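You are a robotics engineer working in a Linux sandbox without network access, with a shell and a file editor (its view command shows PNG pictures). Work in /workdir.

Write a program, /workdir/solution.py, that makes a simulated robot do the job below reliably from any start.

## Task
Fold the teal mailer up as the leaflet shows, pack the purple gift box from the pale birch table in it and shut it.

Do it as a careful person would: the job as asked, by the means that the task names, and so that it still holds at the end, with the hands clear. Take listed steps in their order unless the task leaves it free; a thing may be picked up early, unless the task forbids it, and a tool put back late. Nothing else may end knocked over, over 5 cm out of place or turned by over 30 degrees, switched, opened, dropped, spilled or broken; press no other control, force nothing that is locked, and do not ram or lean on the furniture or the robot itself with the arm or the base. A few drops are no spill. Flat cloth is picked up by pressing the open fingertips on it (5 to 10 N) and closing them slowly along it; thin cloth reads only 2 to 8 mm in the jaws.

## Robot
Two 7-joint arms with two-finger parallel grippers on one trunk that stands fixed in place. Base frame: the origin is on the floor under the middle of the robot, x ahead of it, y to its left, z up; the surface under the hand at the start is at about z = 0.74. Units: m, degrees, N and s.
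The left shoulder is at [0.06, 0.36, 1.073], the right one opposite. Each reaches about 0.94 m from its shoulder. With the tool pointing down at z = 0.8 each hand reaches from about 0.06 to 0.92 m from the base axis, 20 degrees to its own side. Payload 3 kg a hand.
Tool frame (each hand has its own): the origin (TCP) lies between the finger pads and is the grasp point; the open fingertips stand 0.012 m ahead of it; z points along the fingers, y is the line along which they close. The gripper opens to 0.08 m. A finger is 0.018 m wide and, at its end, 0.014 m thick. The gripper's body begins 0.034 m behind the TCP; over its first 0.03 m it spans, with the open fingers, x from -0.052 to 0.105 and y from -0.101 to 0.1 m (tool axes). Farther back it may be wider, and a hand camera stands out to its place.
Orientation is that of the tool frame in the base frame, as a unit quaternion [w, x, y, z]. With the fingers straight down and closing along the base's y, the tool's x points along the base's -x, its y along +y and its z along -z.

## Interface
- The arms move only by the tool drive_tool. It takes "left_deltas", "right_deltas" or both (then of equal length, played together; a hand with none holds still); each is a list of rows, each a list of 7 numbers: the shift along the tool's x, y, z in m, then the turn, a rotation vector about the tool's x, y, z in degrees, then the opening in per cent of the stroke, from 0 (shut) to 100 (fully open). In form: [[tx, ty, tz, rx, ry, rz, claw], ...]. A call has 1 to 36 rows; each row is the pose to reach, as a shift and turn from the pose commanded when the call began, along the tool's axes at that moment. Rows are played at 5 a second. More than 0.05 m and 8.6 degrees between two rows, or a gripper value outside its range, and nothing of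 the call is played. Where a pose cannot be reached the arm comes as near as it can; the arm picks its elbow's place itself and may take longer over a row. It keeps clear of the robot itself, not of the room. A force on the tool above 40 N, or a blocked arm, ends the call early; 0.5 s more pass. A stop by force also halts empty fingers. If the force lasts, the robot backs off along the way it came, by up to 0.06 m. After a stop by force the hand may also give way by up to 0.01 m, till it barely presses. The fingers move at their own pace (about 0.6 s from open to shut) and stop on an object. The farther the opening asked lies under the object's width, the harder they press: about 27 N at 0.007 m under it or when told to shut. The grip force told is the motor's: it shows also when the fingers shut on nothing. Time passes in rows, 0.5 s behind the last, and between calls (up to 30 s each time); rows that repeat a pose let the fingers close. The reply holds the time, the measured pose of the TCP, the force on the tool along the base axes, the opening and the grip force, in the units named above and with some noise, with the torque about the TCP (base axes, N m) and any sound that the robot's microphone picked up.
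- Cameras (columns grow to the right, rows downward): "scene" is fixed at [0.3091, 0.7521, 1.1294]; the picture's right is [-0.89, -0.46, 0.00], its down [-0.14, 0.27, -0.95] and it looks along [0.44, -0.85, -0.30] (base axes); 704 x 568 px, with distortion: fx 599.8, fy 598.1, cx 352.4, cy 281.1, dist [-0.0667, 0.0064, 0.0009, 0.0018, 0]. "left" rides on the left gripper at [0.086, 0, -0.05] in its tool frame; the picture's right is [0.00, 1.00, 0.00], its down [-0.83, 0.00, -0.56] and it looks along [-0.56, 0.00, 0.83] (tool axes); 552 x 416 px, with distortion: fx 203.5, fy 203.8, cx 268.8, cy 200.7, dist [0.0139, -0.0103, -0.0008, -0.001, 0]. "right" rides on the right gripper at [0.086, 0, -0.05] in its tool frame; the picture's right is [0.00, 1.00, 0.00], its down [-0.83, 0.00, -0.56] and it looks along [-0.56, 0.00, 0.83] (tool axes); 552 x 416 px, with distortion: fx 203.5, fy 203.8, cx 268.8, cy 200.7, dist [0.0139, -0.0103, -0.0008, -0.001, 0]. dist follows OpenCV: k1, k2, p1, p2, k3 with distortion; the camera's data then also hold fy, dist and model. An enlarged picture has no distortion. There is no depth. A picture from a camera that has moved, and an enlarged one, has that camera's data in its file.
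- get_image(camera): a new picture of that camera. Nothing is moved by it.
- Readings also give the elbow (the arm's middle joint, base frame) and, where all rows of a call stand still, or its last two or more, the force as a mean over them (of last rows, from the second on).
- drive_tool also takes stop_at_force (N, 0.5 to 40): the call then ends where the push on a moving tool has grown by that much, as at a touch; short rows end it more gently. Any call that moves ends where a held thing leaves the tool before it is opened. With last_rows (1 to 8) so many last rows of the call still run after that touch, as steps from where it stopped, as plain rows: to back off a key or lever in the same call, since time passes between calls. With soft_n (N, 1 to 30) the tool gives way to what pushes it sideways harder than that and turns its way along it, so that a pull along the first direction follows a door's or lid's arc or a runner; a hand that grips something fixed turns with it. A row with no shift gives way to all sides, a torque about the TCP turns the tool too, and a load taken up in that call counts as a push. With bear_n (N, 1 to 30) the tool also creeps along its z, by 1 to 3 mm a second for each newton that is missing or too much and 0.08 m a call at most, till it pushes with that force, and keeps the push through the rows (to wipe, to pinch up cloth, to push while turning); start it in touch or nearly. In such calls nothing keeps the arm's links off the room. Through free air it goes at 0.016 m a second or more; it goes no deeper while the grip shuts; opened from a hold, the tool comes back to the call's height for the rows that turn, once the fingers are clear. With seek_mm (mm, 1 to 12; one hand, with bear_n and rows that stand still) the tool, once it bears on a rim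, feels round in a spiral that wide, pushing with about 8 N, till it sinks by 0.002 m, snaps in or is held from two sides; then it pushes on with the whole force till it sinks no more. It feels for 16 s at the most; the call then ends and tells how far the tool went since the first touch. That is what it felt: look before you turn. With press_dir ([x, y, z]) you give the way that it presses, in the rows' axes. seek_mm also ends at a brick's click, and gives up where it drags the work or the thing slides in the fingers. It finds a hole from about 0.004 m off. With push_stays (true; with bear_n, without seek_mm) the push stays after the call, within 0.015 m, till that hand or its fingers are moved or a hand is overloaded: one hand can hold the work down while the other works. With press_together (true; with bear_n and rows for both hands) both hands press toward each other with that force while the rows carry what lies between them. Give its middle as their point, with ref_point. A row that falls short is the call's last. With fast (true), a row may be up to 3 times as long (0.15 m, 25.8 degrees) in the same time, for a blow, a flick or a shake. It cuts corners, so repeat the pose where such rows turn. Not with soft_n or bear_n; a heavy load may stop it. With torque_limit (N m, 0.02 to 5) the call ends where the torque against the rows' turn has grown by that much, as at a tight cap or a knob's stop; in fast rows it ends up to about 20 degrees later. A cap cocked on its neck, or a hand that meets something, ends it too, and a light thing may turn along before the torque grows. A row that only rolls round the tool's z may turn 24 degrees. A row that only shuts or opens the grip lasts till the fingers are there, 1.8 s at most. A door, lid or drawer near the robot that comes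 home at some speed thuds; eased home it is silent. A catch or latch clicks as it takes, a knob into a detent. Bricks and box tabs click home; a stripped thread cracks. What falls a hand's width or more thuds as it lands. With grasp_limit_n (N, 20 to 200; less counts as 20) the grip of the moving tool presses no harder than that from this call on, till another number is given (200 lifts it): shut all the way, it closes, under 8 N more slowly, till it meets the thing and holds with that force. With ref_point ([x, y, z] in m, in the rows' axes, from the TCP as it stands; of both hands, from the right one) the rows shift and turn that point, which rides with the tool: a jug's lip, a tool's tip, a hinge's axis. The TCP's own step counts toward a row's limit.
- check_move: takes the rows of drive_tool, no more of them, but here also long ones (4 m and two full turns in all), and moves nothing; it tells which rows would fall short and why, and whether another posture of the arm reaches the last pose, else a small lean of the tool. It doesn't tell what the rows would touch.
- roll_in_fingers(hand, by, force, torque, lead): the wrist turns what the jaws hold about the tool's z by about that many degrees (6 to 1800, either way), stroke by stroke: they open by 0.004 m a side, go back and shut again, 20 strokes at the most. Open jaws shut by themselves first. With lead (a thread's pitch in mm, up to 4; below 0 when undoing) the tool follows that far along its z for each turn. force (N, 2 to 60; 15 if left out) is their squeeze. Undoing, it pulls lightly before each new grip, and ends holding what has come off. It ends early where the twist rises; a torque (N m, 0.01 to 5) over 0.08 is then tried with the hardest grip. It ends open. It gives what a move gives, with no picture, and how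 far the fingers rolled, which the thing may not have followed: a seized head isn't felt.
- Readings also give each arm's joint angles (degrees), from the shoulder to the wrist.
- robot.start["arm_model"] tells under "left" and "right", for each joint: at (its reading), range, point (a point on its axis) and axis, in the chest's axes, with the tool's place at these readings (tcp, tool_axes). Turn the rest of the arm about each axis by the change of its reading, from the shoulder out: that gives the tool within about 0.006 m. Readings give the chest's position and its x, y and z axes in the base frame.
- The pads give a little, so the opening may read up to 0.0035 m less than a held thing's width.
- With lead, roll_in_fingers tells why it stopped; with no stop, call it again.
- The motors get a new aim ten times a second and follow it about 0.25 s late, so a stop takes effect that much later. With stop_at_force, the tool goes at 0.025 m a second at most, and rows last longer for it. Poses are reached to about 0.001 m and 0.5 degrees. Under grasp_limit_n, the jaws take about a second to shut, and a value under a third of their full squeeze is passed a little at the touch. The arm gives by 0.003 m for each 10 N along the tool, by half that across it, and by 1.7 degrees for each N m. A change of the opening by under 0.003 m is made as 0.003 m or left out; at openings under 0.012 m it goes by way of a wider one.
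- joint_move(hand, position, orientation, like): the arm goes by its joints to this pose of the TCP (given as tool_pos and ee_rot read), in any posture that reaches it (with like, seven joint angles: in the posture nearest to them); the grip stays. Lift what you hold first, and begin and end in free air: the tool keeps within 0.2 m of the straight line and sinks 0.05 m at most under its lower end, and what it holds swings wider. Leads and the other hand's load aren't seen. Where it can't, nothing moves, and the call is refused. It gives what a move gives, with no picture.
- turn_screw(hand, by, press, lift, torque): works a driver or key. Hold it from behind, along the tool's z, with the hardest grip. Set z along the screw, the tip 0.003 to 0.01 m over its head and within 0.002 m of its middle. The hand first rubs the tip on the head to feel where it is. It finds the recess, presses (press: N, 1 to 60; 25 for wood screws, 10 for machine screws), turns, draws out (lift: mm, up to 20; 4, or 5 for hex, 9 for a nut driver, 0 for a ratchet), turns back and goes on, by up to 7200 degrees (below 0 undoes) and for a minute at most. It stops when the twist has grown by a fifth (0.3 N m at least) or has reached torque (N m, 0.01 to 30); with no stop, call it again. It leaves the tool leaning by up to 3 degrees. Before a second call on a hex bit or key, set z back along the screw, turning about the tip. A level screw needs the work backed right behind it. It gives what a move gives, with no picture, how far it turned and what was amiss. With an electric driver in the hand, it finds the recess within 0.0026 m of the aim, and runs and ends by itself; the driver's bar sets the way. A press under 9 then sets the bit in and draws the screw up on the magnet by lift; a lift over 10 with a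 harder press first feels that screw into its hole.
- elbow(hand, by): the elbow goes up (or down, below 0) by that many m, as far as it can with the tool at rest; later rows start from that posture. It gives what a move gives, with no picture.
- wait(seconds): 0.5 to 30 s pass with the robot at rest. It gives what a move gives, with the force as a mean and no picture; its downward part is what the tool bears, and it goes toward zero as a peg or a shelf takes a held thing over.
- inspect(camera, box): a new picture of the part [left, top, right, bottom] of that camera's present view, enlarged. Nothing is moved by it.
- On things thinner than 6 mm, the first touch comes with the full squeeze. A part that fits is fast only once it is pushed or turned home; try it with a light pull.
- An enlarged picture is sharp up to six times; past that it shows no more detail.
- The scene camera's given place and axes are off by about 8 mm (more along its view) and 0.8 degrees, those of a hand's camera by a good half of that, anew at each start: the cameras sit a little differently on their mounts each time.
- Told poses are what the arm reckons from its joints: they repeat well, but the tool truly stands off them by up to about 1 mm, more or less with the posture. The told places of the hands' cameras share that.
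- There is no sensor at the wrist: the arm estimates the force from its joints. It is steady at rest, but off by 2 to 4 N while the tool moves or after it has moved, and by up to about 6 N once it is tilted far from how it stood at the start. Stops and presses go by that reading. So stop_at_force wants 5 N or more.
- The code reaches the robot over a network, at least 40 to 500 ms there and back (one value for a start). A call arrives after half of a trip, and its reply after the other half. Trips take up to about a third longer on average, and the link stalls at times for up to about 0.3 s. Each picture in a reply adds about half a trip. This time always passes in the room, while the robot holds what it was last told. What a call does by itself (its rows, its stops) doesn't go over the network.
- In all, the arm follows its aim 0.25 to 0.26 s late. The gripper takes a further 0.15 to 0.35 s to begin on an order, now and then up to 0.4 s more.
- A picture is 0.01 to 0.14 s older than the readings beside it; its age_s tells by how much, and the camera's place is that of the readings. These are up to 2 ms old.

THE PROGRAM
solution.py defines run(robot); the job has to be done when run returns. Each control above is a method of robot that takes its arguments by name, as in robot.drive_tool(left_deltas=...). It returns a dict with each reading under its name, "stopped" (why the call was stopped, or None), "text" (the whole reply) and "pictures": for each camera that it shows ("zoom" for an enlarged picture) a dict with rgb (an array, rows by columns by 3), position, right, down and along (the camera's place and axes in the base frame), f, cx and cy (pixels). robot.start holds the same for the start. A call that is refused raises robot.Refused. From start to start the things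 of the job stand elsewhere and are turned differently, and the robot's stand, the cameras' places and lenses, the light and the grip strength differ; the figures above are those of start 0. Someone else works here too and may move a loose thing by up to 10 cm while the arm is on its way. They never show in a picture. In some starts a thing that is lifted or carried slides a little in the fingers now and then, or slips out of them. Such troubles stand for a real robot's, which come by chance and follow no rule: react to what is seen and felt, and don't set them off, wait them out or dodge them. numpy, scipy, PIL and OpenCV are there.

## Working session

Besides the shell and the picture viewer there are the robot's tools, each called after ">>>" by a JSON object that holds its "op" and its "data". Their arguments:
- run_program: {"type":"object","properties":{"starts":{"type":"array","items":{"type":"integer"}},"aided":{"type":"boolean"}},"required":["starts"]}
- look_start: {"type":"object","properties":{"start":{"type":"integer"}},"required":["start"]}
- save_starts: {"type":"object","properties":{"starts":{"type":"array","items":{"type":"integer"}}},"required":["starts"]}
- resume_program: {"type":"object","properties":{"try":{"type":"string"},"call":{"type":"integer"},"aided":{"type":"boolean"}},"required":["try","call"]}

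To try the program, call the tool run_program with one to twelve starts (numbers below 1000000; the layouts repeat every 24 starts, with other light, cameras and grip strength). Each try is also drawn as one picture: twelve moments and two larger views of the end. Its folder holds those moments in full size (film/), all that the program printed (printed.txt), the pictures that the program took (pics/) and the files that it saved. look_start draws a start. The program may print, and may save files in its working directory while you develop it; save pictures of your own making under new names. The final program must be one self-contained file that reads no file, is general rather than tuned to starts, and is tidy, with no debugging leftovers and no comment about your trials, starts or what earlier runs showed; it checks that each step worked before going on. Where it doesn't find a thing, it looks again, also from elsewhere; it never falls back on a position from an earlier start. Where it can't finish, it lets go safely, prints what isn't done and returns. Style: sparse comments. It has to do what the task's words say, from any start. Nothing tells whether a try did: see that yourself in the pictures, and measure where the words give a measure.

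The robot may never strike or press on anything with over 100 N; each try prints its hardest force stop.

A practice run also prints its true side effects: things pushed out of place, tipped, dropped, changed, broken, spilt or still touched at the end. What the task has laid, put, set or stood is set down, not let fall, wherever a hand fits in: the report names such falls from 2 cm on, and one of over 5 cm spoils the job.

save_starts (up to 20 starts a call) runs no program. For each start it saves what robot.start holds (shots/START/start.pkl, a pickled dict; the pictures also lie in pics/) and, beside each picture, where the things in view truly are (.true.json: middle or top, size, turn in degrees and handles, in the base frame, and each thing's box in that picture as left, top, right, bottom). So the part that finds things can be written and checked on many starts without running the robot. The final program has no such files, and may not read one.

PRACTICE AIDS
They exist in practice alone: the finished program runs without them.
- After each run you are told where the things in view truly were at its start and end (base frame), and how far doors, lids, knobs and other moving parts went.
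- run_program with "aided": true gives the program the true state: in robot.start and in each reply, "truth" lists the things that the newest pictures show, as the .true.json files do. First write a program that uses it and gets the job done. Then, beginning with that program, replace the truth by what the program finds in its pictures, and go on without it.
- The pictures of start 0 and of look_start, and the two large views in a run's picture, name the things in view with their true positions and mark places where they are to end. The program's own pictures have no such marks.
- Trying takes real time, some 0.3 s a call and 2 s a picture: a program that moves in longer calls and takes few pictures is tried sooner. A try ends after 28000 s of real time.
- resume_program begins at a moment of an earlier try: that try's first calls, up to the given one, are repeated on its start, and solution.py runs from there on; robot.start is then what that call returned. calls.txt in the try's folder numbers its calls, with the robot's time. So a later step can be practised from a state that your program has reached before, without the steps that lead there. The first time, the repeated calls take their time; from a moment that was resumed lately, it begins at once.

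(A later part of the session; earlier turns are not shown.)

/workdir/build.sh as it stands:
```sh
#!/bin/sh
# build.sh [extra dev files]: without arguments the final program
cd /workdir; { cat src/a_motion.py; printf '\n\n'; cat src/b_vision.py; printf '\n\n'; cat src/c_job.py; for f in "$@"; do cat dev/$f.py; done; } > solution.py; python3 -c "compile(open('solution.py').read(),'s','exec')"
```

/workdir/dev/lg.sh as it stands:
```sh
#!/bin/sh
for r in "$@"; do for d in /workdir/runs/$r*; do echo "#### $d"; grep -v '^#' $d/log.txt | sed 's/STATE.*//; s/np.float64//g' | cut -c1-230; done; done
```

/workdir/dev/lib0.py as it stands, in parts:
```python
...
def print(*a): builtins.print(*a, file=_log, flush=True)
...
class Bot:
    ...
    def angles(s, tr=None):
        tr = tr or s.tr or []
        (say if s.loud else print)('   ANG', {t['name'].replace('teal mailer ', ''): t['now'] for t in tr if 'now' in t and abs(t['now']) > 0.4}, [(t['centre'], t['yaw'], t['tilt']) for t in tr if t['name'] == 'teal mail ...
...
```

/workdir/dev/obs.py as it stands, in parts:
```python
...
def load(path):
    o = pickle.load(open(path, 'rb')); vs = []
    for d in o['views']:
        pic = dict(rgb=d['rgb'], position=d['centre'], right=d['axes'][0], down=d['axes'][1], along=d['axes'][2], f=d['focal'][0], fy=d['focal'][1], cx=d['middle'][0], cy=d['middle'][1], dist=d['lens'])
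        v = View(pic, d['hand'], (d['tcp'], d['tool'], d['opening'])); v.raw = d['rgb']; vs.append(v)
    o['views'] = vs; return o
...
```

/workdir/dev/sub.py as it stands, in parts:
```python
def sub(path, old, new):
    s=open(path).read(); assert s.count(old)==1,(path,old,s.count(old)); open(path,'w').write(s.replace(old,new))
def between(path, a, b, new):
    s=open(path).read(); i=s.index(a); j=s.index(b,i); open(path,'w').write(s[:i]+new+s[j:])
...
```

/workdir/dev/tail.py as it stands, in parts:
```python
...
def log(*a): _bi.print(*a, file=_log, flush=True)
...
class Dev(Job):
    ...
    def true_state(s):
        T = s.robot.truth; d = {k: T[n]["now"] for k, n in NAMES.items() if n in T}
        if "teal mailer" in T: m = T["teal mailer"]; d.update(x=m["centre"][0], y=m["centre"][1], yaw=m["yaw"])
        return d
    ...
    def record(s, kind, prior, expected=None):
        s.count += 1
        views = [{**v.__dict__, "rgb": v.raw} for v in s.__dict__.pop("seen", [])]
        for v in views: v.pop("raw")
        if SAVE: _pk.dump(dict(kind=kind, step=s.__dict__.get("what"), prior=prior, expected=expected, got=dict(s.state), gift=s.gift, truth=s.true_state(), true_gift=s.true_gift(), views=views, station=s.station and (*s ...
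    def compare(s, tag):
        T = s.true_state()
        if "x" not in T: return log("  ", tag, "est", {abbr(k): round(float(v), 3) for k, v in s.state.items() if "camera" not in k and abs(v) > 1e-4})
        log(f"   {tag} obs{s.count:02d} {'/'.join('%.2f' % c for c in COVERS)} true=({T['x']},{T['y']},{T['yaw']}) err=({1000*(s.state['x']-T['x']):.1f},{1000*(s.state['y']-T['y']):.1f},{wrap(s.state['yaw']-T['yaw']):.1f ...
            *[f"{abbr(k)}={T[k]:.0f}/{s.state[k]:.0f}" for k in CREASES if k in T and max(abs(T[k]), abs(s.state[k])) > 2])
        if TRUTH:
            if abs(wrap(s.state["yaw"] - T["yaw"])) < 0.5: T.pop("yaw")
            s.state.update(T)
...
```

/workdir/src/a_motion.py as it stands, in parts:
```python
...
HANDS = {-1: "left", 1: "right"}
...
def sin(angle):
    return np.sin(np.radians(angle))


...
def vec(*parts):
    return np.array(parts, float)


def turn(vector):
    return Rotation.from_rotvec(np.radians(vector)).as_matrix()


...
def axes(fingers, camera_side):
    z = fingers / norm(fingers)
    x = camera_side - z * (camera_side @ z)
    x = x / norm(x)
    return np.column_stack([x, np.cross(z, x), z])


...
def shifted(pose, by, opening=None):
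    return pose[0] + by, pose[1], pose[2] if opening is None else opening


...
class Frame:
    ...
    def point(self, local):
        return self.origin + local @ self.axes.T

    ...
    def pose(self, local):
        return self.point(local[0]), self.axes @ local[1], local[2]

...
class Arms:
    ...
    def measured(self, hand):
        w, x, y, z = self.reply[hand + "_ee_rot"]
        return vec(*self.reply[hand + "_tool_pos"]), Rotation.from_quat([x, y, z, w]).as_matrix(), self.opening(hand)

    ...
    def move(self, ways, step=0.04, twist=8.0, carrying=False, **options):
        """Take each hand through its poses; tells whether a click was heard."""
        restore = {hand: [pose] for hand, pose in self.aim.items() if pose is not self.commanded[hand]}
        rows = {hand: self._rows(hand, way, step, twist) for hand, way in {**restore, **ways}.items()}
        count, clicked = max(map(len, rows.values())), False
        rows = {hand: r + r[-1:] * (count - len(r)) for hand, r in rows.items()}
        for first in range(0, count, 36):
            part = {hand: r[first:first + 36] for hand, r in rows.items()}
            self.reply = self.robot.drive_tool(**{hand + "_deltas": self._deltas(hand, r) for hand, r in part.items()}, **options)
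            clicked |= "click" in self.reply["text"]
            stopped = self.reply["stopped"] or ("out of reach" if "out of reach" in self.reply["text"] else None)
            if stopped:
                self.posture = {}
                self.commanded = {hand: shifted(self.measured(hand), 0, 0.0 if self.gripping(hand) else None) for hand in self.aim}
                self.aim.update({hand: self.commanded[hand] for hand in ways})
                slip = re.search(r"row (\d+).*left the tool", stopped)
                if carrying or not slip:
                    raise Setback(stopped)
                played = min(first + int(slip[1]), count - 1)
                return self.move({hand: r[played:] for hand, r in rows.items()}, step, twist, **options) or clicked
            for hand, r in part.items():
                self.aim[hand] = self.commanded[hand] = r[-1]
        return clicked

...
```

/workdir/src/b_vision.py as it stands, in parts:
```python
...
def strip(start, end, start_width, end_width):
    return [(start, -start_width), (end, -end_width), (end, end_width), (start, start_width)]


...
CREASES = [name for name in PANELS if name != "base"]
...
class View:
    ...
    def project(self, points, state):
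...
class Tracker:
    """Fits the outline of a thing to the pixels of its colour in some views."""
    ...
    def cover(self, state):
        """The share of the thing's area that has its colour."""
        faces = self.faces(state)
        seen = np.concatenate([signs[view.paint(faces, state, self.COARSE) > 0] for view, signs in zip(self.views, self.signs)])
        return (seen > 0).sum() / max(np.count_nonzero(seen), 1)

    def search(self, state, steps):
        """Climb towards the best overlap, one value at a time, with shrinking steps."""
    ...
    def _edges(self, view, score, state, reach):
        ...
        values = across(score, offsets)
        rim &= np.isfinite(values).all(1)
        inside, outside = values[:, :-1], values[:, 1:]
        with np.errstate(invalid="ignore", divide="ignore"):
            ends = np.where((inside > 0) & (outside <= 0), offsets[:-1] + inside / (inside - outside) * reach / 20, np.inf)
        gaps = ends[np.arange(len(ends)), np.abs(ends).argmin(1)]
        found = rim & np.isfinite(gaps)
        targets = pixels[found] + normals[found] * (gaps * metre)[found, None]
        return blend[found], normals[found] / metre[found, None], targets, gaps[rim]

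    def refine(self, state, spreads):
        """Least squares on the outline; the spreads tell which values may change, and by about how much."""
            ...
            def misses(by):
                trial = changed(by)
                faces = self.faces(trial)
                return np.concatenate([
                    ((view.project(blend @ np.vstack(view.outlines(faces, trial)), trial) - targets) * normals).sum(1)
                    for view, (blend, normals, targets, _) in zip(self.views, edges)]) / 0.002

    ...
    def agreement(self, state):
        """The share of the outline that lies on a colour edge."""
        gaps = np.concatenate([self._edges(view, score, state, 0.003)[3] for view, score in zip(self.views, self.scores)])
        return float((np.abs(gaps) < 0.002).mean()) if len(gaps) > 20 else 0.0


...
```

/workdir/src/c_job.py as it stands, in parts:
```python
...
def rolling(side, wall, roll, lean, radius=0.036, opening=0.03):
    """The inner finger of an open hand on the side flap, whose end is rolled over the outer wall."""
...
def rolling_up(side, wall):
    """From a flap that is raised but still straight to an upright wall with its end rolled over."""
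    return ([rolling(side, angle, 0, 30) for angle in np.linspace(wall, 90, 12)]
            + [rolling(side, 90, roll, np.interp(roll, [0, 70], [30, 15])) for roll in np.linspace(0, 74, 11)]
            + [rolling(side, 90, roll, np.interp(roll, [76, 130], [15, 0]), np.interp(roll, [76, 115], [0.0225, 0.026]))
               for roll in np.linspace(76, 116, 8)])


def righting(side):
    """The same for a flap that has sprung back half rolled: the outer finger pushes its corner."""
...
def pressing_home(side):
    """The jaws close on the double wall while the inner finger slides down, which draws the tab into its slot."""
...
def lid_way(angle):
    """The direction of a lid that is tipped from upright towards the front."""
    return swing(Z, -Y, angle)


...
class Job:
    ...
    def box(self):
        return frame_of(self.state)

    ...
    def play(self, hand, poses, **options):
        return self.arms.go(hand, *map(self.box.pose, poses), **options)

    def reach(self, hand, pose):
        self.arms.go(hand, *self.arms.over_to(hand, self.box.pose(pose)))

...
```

>>> {"op": "resume_program", "data": {"try": "059_start11", "call": 195, "aided": true}}

```text
start 11: the program ran to its end; ended at 555 s after 43 calls; force stops 0; side effects: po box left front ear is still touched; po box left back ear is still touched; po box left dust is still touched; picture: runs/064_start11/film.png
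truly, at the start (base frame, m): teal mailer middle [0.676, -0.016, 0.741], turned 173.0 degrees; gift box middle [0.64, -0.297, 0.75], turned 82.0 degrees; teal mailer inside top [0.675, -0.02, 0.742], turned 173.0 degrees; teal mailer right lid wing middle [0.564, -0.15, 0.741], turned to 0.0 degrees (shut 90.0, open 0.0); teal mailer tuck flap middle [0.648, -0.228, 0.741], turned to -0.0 degrees (shut 90.0, open 0.0); teal mailer right back ear middle [0.562, -0.073, 0.741], turned to 0.0 degrees (shut 90.0, open 0.0); teal mailer lid middle [0.657, -0.16, 0.741], turned to -0.0 degrees (shut 90.0, open 0.0); teal mailer right front ear middle [0.581, 0.068, 0.741], turned to -0.0 degrees (shut 90.0, open 0.0); gift box middle [0.74, -0.33, 0.75], turned 3.0 degrees; teal mailer back wall middle [0.666, -0.088, 0.741], turned to -0.0 degrees (shut 90.0, open 0.0); teal mailer right inner wall middle [0.521, 0.004, 0.741], turned to -0.0 degrees (shut 90.0, open 0.0); teal mailer front wall middle [0.685, 0.056, 0.741], turned to 0.0 degrees (shut 90.0, open 0.0); teal mailer right wall top middle [0.545, 0.001, 0.741], turned to -0.0 degrees (shut 90.0, open 0.0); teal mailer right outer wall middle [0.569, -0.002, 0.741], turned to -0.0 degrees (shut 90.0, open 0.0); gift box middle [0.74, 0.35, 0.75], turned 5.0 degrees; teal mailer left lid wing middle [0.749, -0.174, 0.741], turned to 0.0 degrees (shut 90.0, open 0.0)
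truly, at the end (base frame, m): teal mailer middle [0.562, 0.009, 0.741], turned -97.0 degrees; gift box middle [0.601, -0.384, 0.75], turned 89.0 degrees; teal mailer inside top [0.566, 0.008, 0.742], turned -97.0 degrees; teal mailer right outer wall middle [0.551, -0.077, 0.763], turned to 89.3 degrees (shut 90.0, open 0.0); teal mailer right inner wall middle [0.552, -0.072, 0.764], turned to 90.9 degrees (shut 90.0, open 0.0); teal mailer right wall top middle [0.551, -0.075, 0.785], turned to 88.2 degrees (shut 90.0, open 0.0); teal mailer right front ear middle [0.521, -0.071, 0.762], turned to 89.4 degrees (shut 90.0, open 0.0); teal mailer right back ear middle [0.583, -0.078, 0.764], turned to 89.4 degrees (shut 90.0, open 0.0); teal mailer left front ear middle [0.541, 0.089, 0.762], turned to 108.3 degrees (shut 90.0, open 0.0); teal mailer left back ear middle [0.604, 0.081, 0.763], turned to 105.6 degrees (shut 90.0, open 0.0); teal mailer left outer wall middle [0.576, 0.116, 0.741], turned to 1.0 degrees (shut 90.0, open 0.0); teal mailer left wall top middle [0.579, 0.14, 0.742], turned to 0.7 degrees (shut 90.0, open 0.0); teal mailer left inner wall middle [0.582, 0.163, 0.743], turned to 0.5 degrees (shut 90.0, open 0.0); teal mailer left lid wing middle [0.666, 0.089, 0.822], turned to -10.9 degrees (shut 90.0, open 0.0); teal mailer front wall middle [0.511, 0.015, 0.763], turned to 88.0 degrees (shut 90.0, open 0.0); teal mailer back wall middle [0.615, 0.002, 0.763], turned to 84.0 degrees (shut 90.0, open 0.0)
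truly, parts that move: teal mailer right lid wing turns from 90 (shut) to 0 (open) degrees: 0 at the start, 0 to 0 on the way, 0 at the end; teal mailer tuck flap turns from 90 (shut) to 0 (open) degrees: -0 at the start, -0 to 1.3 on the way, 1.3 at the end; teal mailer right back ear turns from 90 (shut) to 0 (open) degrees: 0 at the start, 0 to 90.1 on the way, 89.4 at the end; teal mailer lid turns from 90 (shut) to 0 (open) degrees: -0 at the start, -33.7 to -0 on the way, -33.7 at the end; teal mailer right front ear turns from 90 (shut) to 0 (open) degrees: -0 at the start, -0 to 90 on the way, 89.4 at the end; teal mailer back wall turns from 90 (shut) to 0 (open) degrees: -0 at the start, -0 to 84 on the way, 84 at the end; teal mailer right inner wall turns from 90 (shut) to 0 (open) degrees: -0 at the start, -0 to 119.9 on the way, 90.9 at the end; teal mailer front wall turns from 90 (shut) to 0 (open) degrees: 0 at the start, 0 to 89.8 on the way, 88 at the end
Done 40 553.7
```

```bash
cd /workdir; grep probe runs/064*/log.txt
```

```text
   probe righted click=False F=[-0.3  0.5  1.3] z=0.0482 w=0.0316 o/t/i=80.6/39.1/84.6 end=(-34.4,30.9) fr=89.8 ba=83.4 at [0.561, 0.015, -98.0]
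   probe closed click=False F=[-0.9  2.7 -1.6] z=0.0230 w=0.0136 o/t/i=90.2/60.9/118.9 end=(-4.3,4.3) fr=89.4 ba=82.0 at [0.56, 0.012, -98.0]
   probe tilted click=False F=[-0.4  0.  -1.1] z=0.0256 w=0.0133 o/t/i=90.2/59.6/119.6 end=(-4.7,4.4) fr=88.8 ba=81.8 at [0.562, 0.01, -97.0]
   probe z=0.018 click=False F=[-0.2 -1.9  9.1] z=0.0208 w=0.0133 o/t/i=90.1/66.2/112.0 end=(-5.7,3.9) fr=88.5 ba=82.2 at [0.562, 0.009, -97.0]
   probe z=0.016 click=False F=[-1.3 -1.3 11.9] z=0.0203 w=0.0133 o/t/i=90.2/72.6/105.6 end=(-5.8,3.4) fr=88.3 ba=82.6 at [0.562, 0.009, -97.0]
   probe 0.009 click=False F=[-0.3  0.4 10.1] z=0.0199 w=0.0088 o/t/i=90.5/83.4/97.2 end=(-4.2,2.5) fr=88.0 ba=83.3 at [0.562, 0.009, -97.0]
   probe z=0.014 click=True F=[ 1.1  0.5 13.6] z=0.0195 w=0.0085 o/t/i=90.4/88.3/92.3 end=(-4.3,2.1) fr=87.8 ba=83.8 at [0.562, 0.009, -97.0]
   probe z=0.012 click=False F=[ 1.  -0.2 16.7] z=0.0192 w=0.0085 o/t/i=90.4/89.2/91.4 end=(-4.3,2.0) fr=87.8 ba=83.9 at [0.562, 0.009, -97.0]
   probe z=0.0105 click=False F=[ 0.7 -1.  21.6] z=0.0191 w=0.0082 o/t/i=90.6/89.2/91.4 end=(-4.3,2.0) fr=87.8 ba=83.9 at [0.562, 0.009, -97.0]
   probe squeezed click=False F=[-0.4 -0.1 20.9] z=0.0192 w=0.0065 o/t/i=90.4/89.8/90.9 end=(-4.2,2.0) fr=87.8 ba=84.0 at [0.562, 0.009, -97.0]
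   probe opened click=False F=[-0.9 -0.7 -0.4] z=0.0194 w=0.0303 o/t/i=89.3/88.2/90.9 end=(-5.4,2.2) fr=87.9 ba=84.0 at [0.562, 0.009, -97.0]
   probe lifted click=False F=[-1.  -2.  -0.8] z=0.0298 w=0.0303 o/t/i=89.3/88.2/90.9 end=(-5.4,2.2) fr=88.0 ba=84.0 at [0.562, 0.009, -97.0]
```

```bash
cd /workdir; dev/lg.sh 056 | tail -32 | cut -c1-250; python3 - <<'EOF'
import pickle,glob
for f in sorted(glob.glob('runs/059_start10/obs2*.pkl'))+sorted(glob.glob('runs/056_start0/obs*.pkl'))[-10:]:
    d=pickle.load(open(f,'rb')); print(f[-22:],d['step'],{k:d['truth'].get(k) for k in('front','back','lid')})
EOF
```

```text
== fold the left ears (call 113, t=230.5) 
   look obs15 true=(0.539,0.001,-90.0) err=(0.0,0.5,0.3) lfe=84/82 lbe=83/85
== fold the right ears (call 128, t=281.1) 
   look obs16 true=(0.54,0.001,-90.0) err=(-0.8,-0.2,0.3) lfe=84/84 lbe=83/83 rfe=84/82 rbe=83/85
== move the mailer (call 143, t=331.4) 
   look obs17 true=(0.509,0.0,-97.0) err=(0.2,-0.5,0.2) lfe=84/84 lbe=83/83 rfe=84/84 rbe=83/83
== raise the right side (call 151, t=346.3) 
   look obs18 true=(0.51,-0.001,-97.0) err=(-0.8,-0.0,0.1) lfe=84/84 lbe=83/83 rfe=84/84 rbe=83/83 ro=40/43
== lock the right side (call 159, t=367.8) 
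   look obs19 true=(0.513,-0.002,-99.0) err=(0.1,0.5,-0.3) lfe=84/84 lbe=83/83 rbe=89/83 ro=89/89 rt=88/95 ri=91/90
== move the mailer (call 172, t=403.2) 
   look obs20 true=(0.51,0.0,-83.0) err=(-0.0,1.0,0.5) lbe=83/83 rfe=89/84 rbe=89/89 ro=89/89 rt=88/88 ri=91/91
== raise the left side (call 180, t=419.1) 
   look obs21 true=(0.51,0.0,-83.0) err=(-0.0,1.2,0.6) lbe=84/83 lo=40/41 rfe=89/89 rbe=89/89 ro=89/89 rt=88/88 ri=91/91
== lock the left side (call 188, t=442.3) 
   look obs22 true=(0.509,0.001,-83.0) err=(0.9,0.9,0.1) lbe=89/83 lo=89/89 lt=87/95 li=92/91 rfe=89/89 rbe=89/89 ro=89/89 rt=88/88 ri=91/91
== move the mailer (call 200, t=474.9) 
   look obs23 true=(0.579,0.0,-90.0) err=(1.0,0.3,0.2) lfe=89/98 lbe=89/89 lo=89/89 lt=87/87 li=92/92 rfe=89/89 rbe=89/89 ro=89/89 rt=88/88 ri=91/91
== bend the wings (call 208, t=491.0) 
   look obs24 true=(0.579,0.0,-90.0) err=(1.6,1.0,0.1) lfe=89/89 lbe=89/89 lw=22/25 lo=89/89 lt=87/87 li=92/92 rfe=89/89 rbe=89/89 rw=21/25 ro=89/89 rt=88/88 ri=91/91
== fold the right wing (call 217, t=520.1) 
   look obs25 true=(0.579,0.0,-90.0) err=(0.9,0.8,-0.2) lfe=89/89 lbe=89/89 lw=22/22 lo=89/89 lt=87/87 li=92/92 rfe=89/89 rbe=89/89 rw=93/98 ro=89/89 rt=88/88 ri=91/91
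== fold the left wing and the tuck flap (call 228, t=550.3) 
   look obs26 true=(0.576,-0.008,-87.0) err=(0.9,0.8,0.3) tu=92/115 lfe=89/89 lw=104/105 lo=89/89 lt=87/87 li=92/92 rfe=89/89 rbe=89/89 rw=93/93 ro=89/89 rt=88/88 ri=91/91
== pack the gift box (call 247, t=605.8) 
   gift obs27 [  0.5496  -0.3794 268.9505] true {'x': 0.549, 'y': -0.38, 'yaw': -91.0, 'lift': -0.0004999999999999449}
   look obs28 true=(0.577,-0.008,-87.0) err=(0.3,0.6,0.5) lfe=89/89 lbe=89/89 lw=104/104 lo=89/89 lt=87/87 li=92/92 rfe=89/89 rbe=89/89 rw=92/93 ro=89/89 rt=88/88 ri=91/91
   gift obs29 [ 0.577  -0.0052 92.3386] true {'x': 0.576, 'y': -0.008, 'yaw': -87.0, 'lift': 0.0015000000000000568}
== shut the lid (call 265, t=642.9) 
   look obs30 true=(0.558,-0.01,-87.0) err=(0.9,1.0,-0.4) fr=90/89 li=39/-29 tu=92/72 lw=103/104 lo=89/89 lt=87/87 li=92/92 rbe=89/89 rw=92/92 ro=89/89 rt=88/88 ri=91/91
   look obs31 true=(0.546,-0.014,-88.0) err=(-0.2,1.0,-0.2) fr=90/90 li=41/39 tu=92/92 lw=103/103 lo=89/89 lt=87/87 li=92/92 rfe=89/89 rw=92/92 ro=89/89 rt=88/88 ri=91/91
   look obs32 true=(0.539,-0.017,-88.0) err=(0.3,0.9,-0.3) li=90/88 tu=92/86 lfe=89/89 lw=103/103 lo=89/89 lt=87/87 li=92/92 rfe=89/89 rw=92/92 ro=89/89 rt=88/88 ri=91/91
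/059_start10/obs20.pkl lock the right side {'front': None, 'back': None, 'lid': -25.5}
/059_start10/obs21.pkl move the mailer {'front': None, 'back': None, 'lid': -25.3}
/059_start10/obs22.pkl raise the left side {'front': None, 'back': None, 'lid': -25.2}
/059_start10/obs23.pkl lock the left side {'front': None, 'back': None, 'lid': -25.2}
/059_start10/obs24.pkl move the mailer {'front': None, 'back': None, 'lid': None}
/059_start10/obs25.pkl bend the wings {'front': None, 'back': None, 'lid': None}
/059_start10/obs26.pkl fold the right wing {'front': None, 'back': None, 'lid': None}
/059_start10/obs27.pkl fold the left wing and the tuck flap {'front': None, 'back': None, 'lid': -5.9}
/059_start10/obs28.pkl pack the gift box {'front': 90.0, 'back': 90.7, 'lid': -5.9}
/059_start10/obs29.pkl pack the gift box {'front': 90.0, 'back': 90.7, 'lid': -5.9}
s/056_start0/obs23.pkl move the mailer {'front': None, 'back': None, 'lid': None}
s/056_start0/obs24.pkl bend the wings {'front': None, 'back': None, 'lid': None}
s/056_start0/obs25.pkl fold the right wing {'front': None, 'back': None, 'lid': None}
s/056_start0/obs26.pkl fold the left wing and the tuck flap {'front': None, 'back': None, 'lid': None}
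s/056_start0/obs27.pkl pack the gift box {'front': 90.1, 'back': 90.6, 'lid': -6.5}
s/056_start0/obs28.pkl pack the gift box {'front': None, 'back': None, 'lid': None}
s/056_start0/obs29.pkl pack the gift box {'front': None, 'back': None, 'lid': -34.4}
s/056_start0/obs30.pkl shut the lid {'front': 90.1, 'back': None, 'lid': 39.1}
s/056_start0/obs31.pkl shut the lid {'front': 90.0, 'back': None, 'lid': 40.7}
s/056_start0/obs32.pkl shut the lid {'front': None, 'back': None, 'lid': 90.1}
```

```bash
cd /workdir; cat > tmp/ed.py <<'EOF'
exec(open('/workdir/dev/sub.py').read())
between(C, "def pressing_home(side):", "def lid_way(angle):", '''def closing_wall(side):
    """The jaws close on the double wall while the inner finger slides down it."""
    poses = []
    for t in np.linspace(0, 1, 14):
        roll, lean, radius = 122 + 52 * t, 2 - 12 * t, 0.028 + 0.008 * t
        poses.append(rolling(side, 90, roll, lean, radius, min(0.03, 0.0065 + radius * sin(roll) - 0.018 * sin(lean))))
    return poses


def bearing(side, z, opening):
    """Astride the double wall and tipped, so that the palm meets its top before the fingers meet the base."""
    return vec(side * 0.0833, 0, z), turn(X * 22) @ axes(-Z, -Y), opening


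''')
between(C, '''        half_rolled = self.state[hand + " top"]''', "    def bend_wings", '''        half_rolled = self.state[hand + " top"] + self.state[hand + " inner"] > 75
        way = righting(side) if half_rolled else rolling_up(side, min(33, self.state[hand + " outer"] - 10))
        self.reach(hand, shifted(way[0], X * side * 0.025))
        self.play(hand, way)
        clicked = self.play(hand, closing_wall(side) + [bearing(side, 0.026, 0.013)], twist=4)
        for z, opening in [(0.016, 0.013), (0.016, 0.009), (0.012, 0.009), (0.012, 0), (0.026, 0.013), (0.026, 0)] * 2:
            clicked = clicked or self.play(hand, [bearing(side, z, opening)] * 4, step=0.003)
        self.play(hand, [shifted(self.in_box(hand), 0, 0.03)] * 4)

''')
EOF
cat dev/sub.py
```

```text
def sub(path, old, new):
    s=open(path).read(); assert s.count(old)==1,(path,old,s.count(old)); open(path,'w').write(s.replace(old,new))
def between(path, a, b, new):
    s=open(path).read(); i=s.index(a); j=s.index(b,i); open(path,'w').write(s[:i]+new+s[j:])
A,B,C,T='/workdir/src/a_motion.py','/workdir/src/b_vision.py','/workdir/src/c_job.py','/workdir/dev/tail.py'
```

```bash
cd /workdir; sed -i 's/        self.play(hand, \[shifted(self.in_box(hand), 0, 0.03)\] \* 4)/        self.arms.grip(hand, 0.03)/' tmp/ed.py; cat >> tmp/ed.py <<'EOF'
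between(B, "def loose_creases(state, changed):", "class Plan:", '''def locked_creases(state):
    """The creases that an upright side wall holds at right angles."""
    locked = [hand for hand in HANDS.values() if state[hand + " outer"] > 70]
    return [f"{hand} {part}" for hand in locked for part in ("top", "inner", "front ear", "back ear")] + ["front", "back"] * bool(locked)


def loose_creases(state, changed):
    """The creases that can be seen and may have moved."""
    fast = locked_creases(state) + ["front", "back"] * any(state[hand + " outer"] > 20 for hand in HANDS.values())
    return [crease for crease in CREASES if (crease in changed or crease == "lid" and state["back"] > 20) and crease not in fast]


def fit_mailer(views, guesses, changed):
    """The state that fits best, starting from some guesses, and how well it fits."""
    tracker = Tracker(mailer_faces, mailerness, views)
    found = [tracker.search(guess, {"x": 0.006, "y": 0.006, "yaw": 3, **dict.fromkeys(loose_creases(guess, changed), 8)}) for guess in guesses]
    best = max(({**state, **dict.fromkeys(locked_creases(state), 89.0)} for state in found), key=tracker.overlap)
    state = tracker.refine(best, {"x": 0.01, "y": 0.01, "yaw": 3, **dict.fromkeys(loose_creases(best, changed), 6)})
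    return state, tracker.cover(state)


''')
between(B, "    def agreement(self, state):", "def locked_creases", "\n")
sub(T, '''        s.record("look", p, expected); s.compare("look")''', '''        if s.robot.truth and s.state["right outer"] > 70 and "back" not in s.true_state():
            v = s.start_views["left"]; pose = s.arms.measured("left")
            for P in (vec(0, 0.051, 0.025), vec(0, -0.051, 0.025)):
                u = np.clip(v.project(v.tcp + (s.box.point(P) - pose[0]) @ pose[1] @ v.tool.T, {}), 30, 380)
                s.robot.inspect(camera="left", box=[int(u[0]) - 12, int(u[1]) - 9, int(u[0]) + 12, int(u[1]) + 9])
        s.record("look", p, expected); s.compare("look")''')
EOF
python3 tmp/ed.py; grep -n "gaps\[rim\]" src/b_vision.py; sed -i 's/, targets, gaps\[rim\]$/, targets/; s/for view, (blend, normals, targets, _) in/for view, (blend, normals, targets) in/' src/b_vision.py; sed -n '/def refine/,/^class Plan/p' src/b_vision.py | tail -42; ./build.sh tail; timeout 500 python3 dev/dry.py 0.48 0.0 lock; timeout 500 python3 dev/dry.py 0.63 0.07 lock
```

```text
224:        return blend[found], normals[found] / metre[found, None], targets, gaps[rim]
        for reach in (0.012, 0.008, 0.005, 0.003, 0.003):
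            edges = [self._edges(view, score, changed(change), reach) for view, score in zip(self.views, self.scores)]

            def misses(by):
                trial = changed(by)
                faces = self.faces(trial)
                return np.concatenate([
                    ((view.project(blend @ np.vstack(view.outlines(faces, trial)), trial) - targets) * normals).sum(1)
                    for view, (blend, normals, targets) in zip(self.views, edges)]) / 0.002

            miss = misses(change)
            slope = np.column_stack([(misses(change + 0.01 * unit) - miss) / 0.01 for unit in np.eye(len(keys))])
            step = np.zeros(len(keys))
            for _ in range(5):
                weight = 1 / (1 + ((miss + slope @ step) * 0.002 / (reach / 4)) ** 2)
                step = -np.linalg.solve(slope.T * weight @ slope + np.eye(len(keys)), slope.T * weight @ miss + change)
            change = change + step
        return changed(change)


def locked_creases(state):
    """The creases that an upright side wall holds at right angles."""
    locked = [hand for hand in HANDS.values() if state[hand + " outer"] > 70]
    return [f"{hand} {part}" for hand in locked for part in ("top", "inner", "front ear", "back ear")] + ["front", "back"] * bool(locked)


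def loose_creases(state, changed):
    """The creases that can be seen and may have moved."""
    fast = locked_creases(state) + ["front", "back"] * any(state[hand + " outer"] > 20 for hand in HANDS.values())
    return [crease for crease in CREASES if (crease in changed or crease == "lid" and state["back"] > 20) and crease not in fast]


def fit_mailer(views, guesses, changed):
    """The state that fits best, starting from some guesses, and how well it fits."""
    tracker = Tracker(mailer_faces, mailerness, views)
    found = [tracker.search(guess, {"x": 0.006, "y": 0.006, "yaw": 3, **dict.fromkeys(loose_creases(guess, changed), 8)}) for guess in guesses]
    best = max(({**state, **dict.fromkeys(locked_creases(state), 89.0)} for state in found), key=tracker.overlap)
    state = tracker.refine(best, {"x": 0.01, "y": 0.01, "yaw": 3, **dict.fromkeys(loose_creases(best, changed), 6)})
    return state, tracker.cover(state)


class Plan:
lock the right side        n=119 table=22(r44body)
lock the left side         n=111 table=22(l36body)
lock the right side        n=119 table=22(r44body)
lock the left side         n=111 table=22(l36body)
```

>>> {"op": "run_program", "data": {"starts": [11,10,8], "aided": true}}

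```text
start 11: the program ran to its end; ended at 816 s after 333 calls; force stops 0; side effects: none; picture: runs/065_start11/film.png
truly, at the start (base frame, m): teal mailer middle [0.676, -0.016, 0.741], turned 173.0 degrees; gift box middle [0.64, -0.297, 0.75], turned 82.0 degrees; teal mailer inside top [0.675, -0.02, 0.742], turned 173.0 degrees; teal mailer right lid wing middle [0.564, -0.15, 0.741], turned to 0.0 degrees (shut 90.0, open 0.0); teal mailer tuck flap middle [0.648, -0.228, 0.741], turned to -0.0 degrees (shut 90.0, open 0.0); teal mailer right back ear middle [0.562, -0.073, 0.741], turned to 0.0 degrees (shut 90.0, open 0.0); teal mailer lid middle [0.657, -0.16, 0.741], turned to -0.0 degrees (shut 90.0, open 0.0); teal mailer right front ear middle [0.581, 0.068, 0.741], turned to -0.0 degrees (shut 90.0, open 0.0); gift box middle [0.74, -0.33, 0.75], turned 3.0 degrees; teal mailer back wall middle [0.666, -0.088, 0.741], turned to -0.0 degrees (shut 90.0, open 0.0); teal mailer right inner wall middle [0.521, 0.004, 0.741], turned to -0.0 degrees (shut 90.0, open 0.0); teal mailer front wall middle [0.685, 0.056, 0.741], turned to 0.0 degrees (shut 90.0, open 0.0); teal mailer right wall top middle [0.545, 0.001, 0.741], turned to -0.0 degrees (shut 90.0, open 0.0); teal mailer right outer wall middle [0.569, -0.002, 0.741], turned to -0.0 degrees (shut 90.0, open 0.0); gift box middle [0.74, 0.35, 0.75], turned 5.0 degrees; teal mailer left lid wing middle [0.749, -0.174, 0.741], turned to 0.0 degrees (shut 90.0, open 0.0)
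truly, at the end (base frame, m): teal mailer middle [0.585, -0.01, 0.741], turned -85.0 degrees; gift box middle [0.584, -0.011, 0.752], turned 94.0 degrees; teal mailer right lid wing middle [0.587, -0.086, 0.789], turned to 93.7 degrees (shut 90.0, open 0.0); teal mailer right wall top middle [0.592, -0.093, 0.785], turned to 89.5 degrees (shut 90.0, open 0.0); teal mailer left wall top middle [0.578, 0.074, 0.785], turned to 91.6 degrees (shut 90.0, open 0.0); teal mailer left lid wing middle [0.574, 0.064, 0.79], turned to 103.3 degrees (shut 90.0, open 0.0); teal mailer right outer wall middle [0.592, -0.095, 0.763], turned to 89.4 degrees (shut 90.0, open 0.0); teal mailer left outer wall middle [0.577, 0.076, 0.763], turned to 89.4 degrees (shut 90.0, open 0.0); teal mailer left inner wall middle [0.578, 0.071, 0.764], turned to 87.4 degrees (shut 90.0, open 0.0); teal mailer left front ear middle [0.548, 0.071, 0.762], turned to 89.4 degrees (shut 90.0, open 0.0); teal mailer tuck flap middle [0.539, -0.014, 0.802], turned to 101.2 degrees (shut 90.0, open 0.0); teal mailer lid middle [0.588, -0.009, 0.803], turned to 67.7 degrees (shut 90.0, open 0.0); gift box middle [0.74, -0.33, 0.75], turned 3.0 degrees; gift box middle [0.74, 0.35, 0.75], turned 5.0 degrees; teal mailer front wall middle [0.534, -0.014, 0.763], turned to 89.3 degrees (shut 90.0, open 0.0); teal mailer back wall middle [0.635, -0.005, 0.763], turned to 91.2 degrees (shut 90.0, open 0.0)
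truly, parts that move: teal mailer right lid wing turns from 90 (shut) to 0 (open) degrees: 0 at the start, -0.4 to 172 on the way, 93.7 at the end; teal mailer tuck flap turns from 90 (shut) to 0 (open) degrees: -0 at the start, -0 to 157.3 on the way, 101.2 at the end; teal mailer right back ear turns from 90 (shut) to 0 (open) degrees: 0 at the start, -0.6 to 139.9 on the way, 89.4 at the end; teal mailer lid turns from 90 (shut) to 0 (open) degrees: -0 at the start, -65.1 to 91.1 on the way, 67.7 at the end; teal mailer right front ear turns from 90 (shut) to 0 (open) degrees: -0 at the start, -8.9 to 147.1 on the way, 89.4 at the end; teal mailer back wall turns from 90 (shut) to 0 (open) degrees: -0 at the start, -0.1 to 137.4 on the way, 91.2 at the end; teal mailer right inner wall turns from 90 (shut) to 0 (open) degrees: -0 at the start, -0 to 103.8 on the way, 89.6 at the end; teal mailer front wall turns from 90 (shut) to 0 (open) degrees: 0 at the start, 0 to 141.7 on the way, 89.3 at the end
Not finished: the mailer was lost from sight. 333

start 10: the program ran to its end; ended at 62 s after 35 calls; force stops 0; side effects: none; picture: runs/065_start10/film.png
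truly, at the start (base frame, m): teal mailer middle [0.663, 0.238, 0.741], turned -52.0 degrees; gift box middle [0.815, -0.001, 0.75], turned -89.0 degrees; teal mailer inside top [0.666, 0.24, 0.742], turned -52.0 degrees; gift box middle [0.74, -0.18, 0.75], turned 3.0 degrees; teal mailer left front ear middle [0.542, 0.278, 0.741], turned to -0.0 degrees (shut 90.0, open 0.0); teal mailer left inner wall middle [0.568, 0.362, 0.741], turned to 0.0 degrees (shut 90.0, open 0.0); teal mailer left wall top middle [0.582, 0.343, 0.741], turned to 0.0 degrees (shut 90.0, open 0.0); teal mailer left outer wall middle [0.597, 0.324, 0.741], turned to -0.0 degrees (shut 90.0, open 0.0); teal mailer left back ear middle [0.655, 0.365, 0.741], turned to 0.0 degrees (shut 90.0, open 0.0); teal mailer front wall middle [0.605, 0.194, 0.741], turned to 0.0 degrees (shut 90.0, open 0.0); teal mailer right front ear middle [0.67, 0.111, 0.741], turned to -0.0 degrees (shut 90.0, open 0.0); teal mailer right inner wall middle [0.758, 0.114, 0.741], turned to 0.0 degrees (shut 90.0, open 0.0); teal mailer right wall top middle [0.743, 0.133, 0.741], turned to 0.0 degrees (shut 90.0, open 0.0); teal mailer left lid wing middle [0.723, 0.402, 0.741], turned to 0.0 degrees (shut 90.0, open 0.0); teal mailer back wall middle [0.721, 0.283, 0.741], turned to -0.0 degrees (shut 90.0, open 0.0); teal mailer right outer wall middle [0.729, 0.153, 0.741], turned to -0.0 degrees (shut 90.0, open 0.0)
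truly, at the end (base frame, m): teal mailer middle [0.663, 0.238, 0.741], turned -52.0 degrees; gift box middle [0.87, 0.073, 0.75], turned -88.0 degrees; teal mailer inside top [0.666, 0.24, 0.742], turned -52.0 degrees; teal mailer left wall top middle [0.582, 0.343, 0.741], turned to 0.0 degrees (shut 90.0, open 0.0); teal mailer left outer wall middle [0.597, 0.324, 0.741], turned to -0.0 degrees (shut 90.0, open 0.0); teal mailer left inner wall middle [0.568, 0.362, 0.741], turned to 0.0 degrees (shut 90.0, open 0.0); teal mailer left front ear middle [0.542, 0.278, 0.741], turned to -0.0 degrees (shut 90.0, open 0.0); teal mailer left back ear middle [0.655, 0.365, 0.741], turned to 0.0 degrees (shut 90.0, open 0.0); teal mailer front wall middle [0.605, 0.194, 0.741], turned to 0.0 degrees (shut 90.0, open 0.0); gift box middle [0.74, -0.18, 0.75], turned 3.0 degrees; teal mailer back wall middle [0.721, 0.283, 0.741], turned to -0.0 degrees (shut 90.0, open 0.0); teal mailer left lid wing middle [0.723, 0.402, 0.741], turned to 0.0 degrees (shut 90.0, open 0.0); teal mailer lid middle [0.777, 0.326, 0.741], turned to -0.0 degrees (shut 90.0, open 0.0); teal mailer right outer wall middle [0.729, 0.153, 0.741], turned to -0.0 degrees (shut 90.0, open 0.0); teal mailer right front ear middle [0.67, 0.111, 0.741], turned to -0.0 degrees (shut 90.0, open 0.0); gift box middle [0.74, 0.5, 0.75], turned 5.0 degrees
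truly, parts that move: teal mailer left front ear turns from 90 (shut) to 0 (open) degrees: -0 at the start, -0 to -0 on the way, -0 at the end; teal mailer left inner wall turns from 90 (shut) to 0 (open) degrees: 0 at the start, 0 to 0 on the way, 0 at the end; teal mailer left wall top turns from 90 (shut) to 0 (open) degrees: 0 at the start, 0 to 0 on the way, 0 at the end; teal mailer left outer wall turns from 90 (shut) to 0 (open) degrees: -0 at the start, -0 to -0 on the way, -0 at the end; teal mailer left back ear turns from 90 (shut) to 0 (open) degrees: 0 at the start, 0 to 0 on the way, 0 at the end; teal mailer front wall turns from 90 (shut) to 0 (open) degrees: 0 at the start, 0 to 0 on the way, 0 at the end; teal mailer right front ear turns from 90 (shut) to 0 (open) degrees: -0 at the start, -0 to -0 on the way, -0 at the end; teal mailer right inner wall turns from 90 (shut) to 0 (open) degrees: 0 at the start, 0 to 0 on the way, 0 at the end
Setback while trying to put the gift box aside: out of reach
Setback while trying to put the gift box aside: out of reach
Setback while trying to put the gift box aside: out of reach
Setback while trying to put the gift box aside: out of reach
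Not finished: could not put the gift box aside. 35

start 8: the program ran to its end; ended at 863 s after 329 calls; force stops 0; side effects: none; picture: runs/065_start8/film.png
truly, at the start (base frame, m): teal mailer middle [0.774, 0.164, 0.741], turned 63.0 degrees; gift box middle [0.809, -0.132, 0.75], turned -174.0 degrees; teal mailer inside top [0.77, 0.166, 0.742], turned 63.0 degrees; teal mailer tuck flap middle [0.583, 0.261, 0.741], turned to -0.0 degrees (shut 90.0, open 0.0); teal mailer lid middle [0.645, 0.229, 0.741], turned to -0.0 degrees (shut 90.0, open 0.0); teal mailer right lid wing middle [0.685, 0.314, 0.741], turned to 0.0 degrees (shut 90.0, open 0.0); gift box middle [0.84, -0.23, 0.75], turned 3.0 degrees; teal mailer left lid wing middle [0.6, 0.147, 0.741], turned to 0.0 degrees (shut 90.0, open 0.0); teal mailer back wall middle [0.709, 0.197, 0.741], turned to -0.0 degrees (shut 90.0, open 0.0); teal mailer right back ear middle [0.758, 0.29, 0.741], turned to 0.0 degrees (shut 90.0, open 0.0); teal mailer left back ear middle [0.662, 0.102, 0.741], turned to 0.0 degrees (shut 90.0, open 0.0); teal mailer left inner wall middle [0.703, 0.025, 0.741], turned to 0.0 degrees (shut 90.0, open 0.0); teal mailer left wall top middle [0.714, 0.046, 0.741], turned to 0.0 degrees (shut 90.0, open 0.0)
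truly, at the end (base frame, m): teal mailer middle [0.678, -0.015, 0.741], turned -86.0 degrees; gift box middle [0.675, -0.016, 0.752], turned -88.0 degrees; teal mailer inside top [0.682, -0.015, 0.742], turned -86.0 degrees; teal mailer right wall top middle [0.683, -0.098, 0.785], turned to 87.0 degrees (shut 90.0, open 0.0); teal mailer left wall top middle [0.672, 0.069, 0.785], turned to 91.2 degrees (shut 90.0, open 0.0); teal mailer right outer wall middle [0.683, -0.101, 0.763], turned to 89.4 degrees (shut 90.0, open 0.0); teal mailer right lid wing middle [0.68, -0.091, 0.768], turned to 95.6 degrees (shut 90.0, open 0.0); teal mailer right inner wall middle [0.683, -0.096, 0.764], turned to 92.0 degrees (shut 90.0, open 0.0); teal mailer left outer wall middle [0.672, 0.071, 0.763], turned to 89.4 degrees (shut 90.0, open 0.0); teal mailer left lid wing middle [0.671, 0.059, 0.769], turned to 103.2 degrees (shut 90.0, open 0.0); teal mailer left inner wall middle [0.672, 0.066, 0.764], turned to 87.9 degrees (shut 90.0, open 0.0); gift box middle [0.84, -0.23, 0.75], turned 3.0 degrees; teal mailer lid middle [0.678, -0.015, 0.784], turned to 89.9 degrees (shut 90.0, open 0.0); teal mailer tuck flap middle [0.629, -0.018, 0.764], turned to 92.4 degrees (shut 90.0, open 0.0); teal mailer front wall middle [0.626, -0.018, 0.763], turned to 89.4 degrees (shut 90.0, open 0.0); teal mailer back wall middle [0.728, -0.012, 0.763], turned to 91.2 degrees (shut 90.0, open 0.0)
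truly, parts that move: teal mailer tuck flap turns from 90 (shut) to 0 (open) degrees: -0 at the start, -0 to 157.3 on the way, 92.4 at the end; teal mailer lid turns from 90 (shut) to 0 (open) degrees: -0 at the start, -64.4 to 91.2 on the way, 89.9 at the end; teal mailer right lid wing turns from 90 (shut) to 0 (open) degrees: 0 at the start, -0.2 to 172 on the way, 95.6 at the end; teal mailer left lid wing turns from 90 (shut) to 0 (open) degrees: 0 at the start, -9.1 to 172 on the way, 103.2 at the end; teal mailer back wall turns from 90 (shut) to 0 (open) degrees: -0 at the start, -0 to 135.3 on the way, 91.2 at the end; teal mailer right back ear turns from 90 (shut) to 0 (open) degrees: 0 at the start, 0 to 140.9 on the way, 89.4 at the end; teal mailer left back ear turns from 90 (shut) to 0 (open) degrees: 0 at the start, 0 to 139.5 on the way, 89.4 at the end; teal mailer left inner wall turns from 90 (shut) to 0 (open) degrees: 0 at the start, 0 to 108.6 on the way, 87.9 at the end
Done 329 859.6
```

```bash
cd /workdir; cat > dev/brief.py <<'EOF'
"""python3 dev/brief.py RUN [from-step] : compact per-step log"""
import sys,re,glob
for d in sorted(glob.glob(f'/workdir/runs/{sys.argv[1]}*')):
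    print('####',d.split('/')[-1], open(d+'/printed.txt').read().strip().replace('\n',' | ')[:500]); on=len(sys.argv)<3; prev={}; out=''; fmax=0
    for l in open(d+'/log.txt'):
        if l.startswith('=='):
            if out and on: print(out+(f' Fmax={fmax:.0f}' if fmax>18 else ''))
            on=on or sys.argv[2] in l; fmax=0
            m=re.match(r'== (.*) \(call (\d+)',l); out=f'{m[1][:22]} @{m[2]}:'
        elif l.startswith('#'):
            for f in re.findall(r'F=\[(.*?)\]',l): fmax=max(fmax,sum(float(x)**2 for x in f.split(','))**.5)
            if 'click' in l: out+=' CLICK'+l.split()[0]
            for w in ('thud','out of reach','STOP','stopped','left the tool'):
                if w in l: out+=f' !{w}{l.split()[0]}'
        elif re.match(r'\s+(look|LOST|survey|calibrate) ',l):
            t=l.split(); cr=dict(x.split('=') for x in t if re.match(r'\w+=-?\d+/-?\d+$',x))
            new={k:v for k,v in cr.items() if k not in prev or max(abs(int(a)-int(b)) for a,b in zip(v.split('/'),prev[k].split('/')))>3}; prev.update(new)
            err=re.search(r'err=(\S+)',l); cov=re.search(r' (0\.\d\d\S*|1\.00\S*) true',l)
            out+=f" [{t[0] if t[0]!='look' else ''}{t[1][3:]} {cov[1] if cov else ''} {err[1] if err else ''} "+' '.join(f'{k}={v}' for k,v in new.items())+']'
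        elif l.strip().startswith('gift obs'):
            n=re.findall(r'-?\d+\.\d+',l.split('true')[0]); T=re.findall(r'-?\d+\.\d+',l.split('true')[1])
            out+=f" <g{l.split()[1][3:]} "+(f"{1000*(float(n[0])-float(T[0])):.0f},{1000*(float(n[1])-float(T[1])):.0f},{(float(n[2])-float(T[2])+90)%180-90:.0f}" if n and T else f'{bool(n)}/{bool(T)}')+'>'
    if on: print(out+(f' Fmax={fmax:.0f}' if fmax>18 else ''))
EOF
python3 dev/brief.py 065 'raise the front'
```

```text
#### 065_start10 Setback while trying to put the gift box aside: out of reach | Setback while trying to put the gift box aside: out of reach | Setback while trying to put the gift box aside: out of reach | Setback while trying to put the gift box aside: out of reach | Not finished: could not put the gift box aside. 35
#### 065_start11 Not finished: the mailer was lost from sight. 333
raise the front wall @86: [14 0.95 (0.3,0.3,0.6) fr=84/85]
raise the back wall @96: [15 0.91 (-0.2,-0.7,0.3) ba=76/74 li=-22/-18]
move the mailer @110: [16 0.94 (-1.1,0.1,0.1) ]
fold the left ears @117: [17 0.95 (-2.3,-0.7,0.1) lfe=86/85 lbe=83/87]
fold the right ears @132: [18 0.94 (-1.9,-0.0,0.3) rfe=86/84 rbe=82/91]
move the mailer @147: [19 0.94 (0.4,-0.2,0.4) ]
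raise the right side @154: [20 0.93 (0.7,-0.7,0.4) ro=40/42]
lock the right side @163: !stopped#169 !left the tool#169 CLICK#179 [21 0.93 (1.3,-1.0,-0.2) li=-26/-28 rfe=89/89 rbe=89/89 ro=89/90 rt=90/89 ri=89/89] Fmax=21
move the mailer @188: [22 0.93 (0.5,-0.1,0.5) ]
raise the left side @197: [23 0.92 (0.8,-0.6,0.6) lo=40/42]
lock the left side @207: !stopped#212 !left the tool#212 CLICK#218 [24 0.94 (1.1,-0.1,-0.3) li=87/89 lbe=89/89 lo=89/89 lt=92/89] Fmax=20
move the mailer @227: [25 0.95 (3.0,-0.5,0.3) lfe=89/89]
bend the wings @236: [26 0.94 (2.6,-0.1,-0.1) lw=22/24 rw=22/26]
fold the right wing @246: [27 0.94 (0.3,-0.2,0.5) rw=94/92]
fold the left wing and @259: [28 0.91 (0.6,-0.7,0.1) tu=93/89 lw=104/102] Fmax=19
pack the gift box @279: <g29 -1,1,-0> [30 0.87 (0.8,-0.8,0.5) tu=75/74] <g31 -1,2,-1>
shut the lid @299: !stopped#304 !left the tool#304 [LOST32 0.84/0.84/0.84 (0.8,1.2,0.5) fr=89/89 tu=101/74]
#### 065_start8 Done 329 859.6
raise the front wall @75: [13 0.96 (-1.9,1.4,0.5) fr=84/86]
raise the back wall @85: [14 0.93 (-0.6,0.8,0.1) ba=75/74 li=-21/-18]
move the mailer @99: [15 0.95 (-1.8,0.4,-0.1) ]
fold the left ears @106: [16 0.95 (-3.6,1.1,-0.2) lfe=86/84 lbe=82/97]
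fold the right ears @122: [17 0.95 (-0.1,1.1,-0.2) rfe=88/84 rbe=83/91]
move the mailer @138: [18 0.95 (-0.5,-0.1,0.2) ]
raise the right side @145: [19 0.94 (-0.5,0.7,-0.1) ro=40/42]
lock the right side @153: !stopped#159 !left the tool#159 !stopped#162 !left the tool#162 CLICK#164 [20 0.94 (-0.3,0.6,0.5) li=-25/-28 rfe=89/89 rbe=89/89 ro=89/89 rt=88/89 ri=92/89]
move the mailer @173: [21 0.94 (-0.7,1.0,0.3) ]
raise the left side @182: [22 0.94 (-0.1,1.2,0.2) lo=40/41]
lock the left side @191: !stopped#196 !left the tool#196 CLICK#208 [23 0.94 (0.1,1.0,-0.3) li=88/89 lfe=89/89 lbe=89/89 lo=89/89 lt=91/89] Fmax=20
move the mailer @217: [24 0.95 (0.7,1.2,-0.1) ]
bend the wings @226: [25 0.95 (0.3,0.9,-0.1) lw=22/24 rw=21/23]
fold the right wing @235: [26 0.94 (0.4,1.2,0.1) rw=96/92]
fold the left wing and @248: [27 0.91 (-0.3,0.7,0.4) tu=93/90 lw=104/102] Fmax=18
pack the gift box @268: <g28 -1,2,-0> [29 0.89 (-0.9,1.0,0.1) tu=75/75] <g30 -1,3,-0>
shut the lid @288: [31 0.88 (-0.9,1.2,0.2) tu=93/90] [32 0.86 (-0.6,0.8,0.4) ] [33 0.87 (-1.3,1.2,-0.5) ]
```

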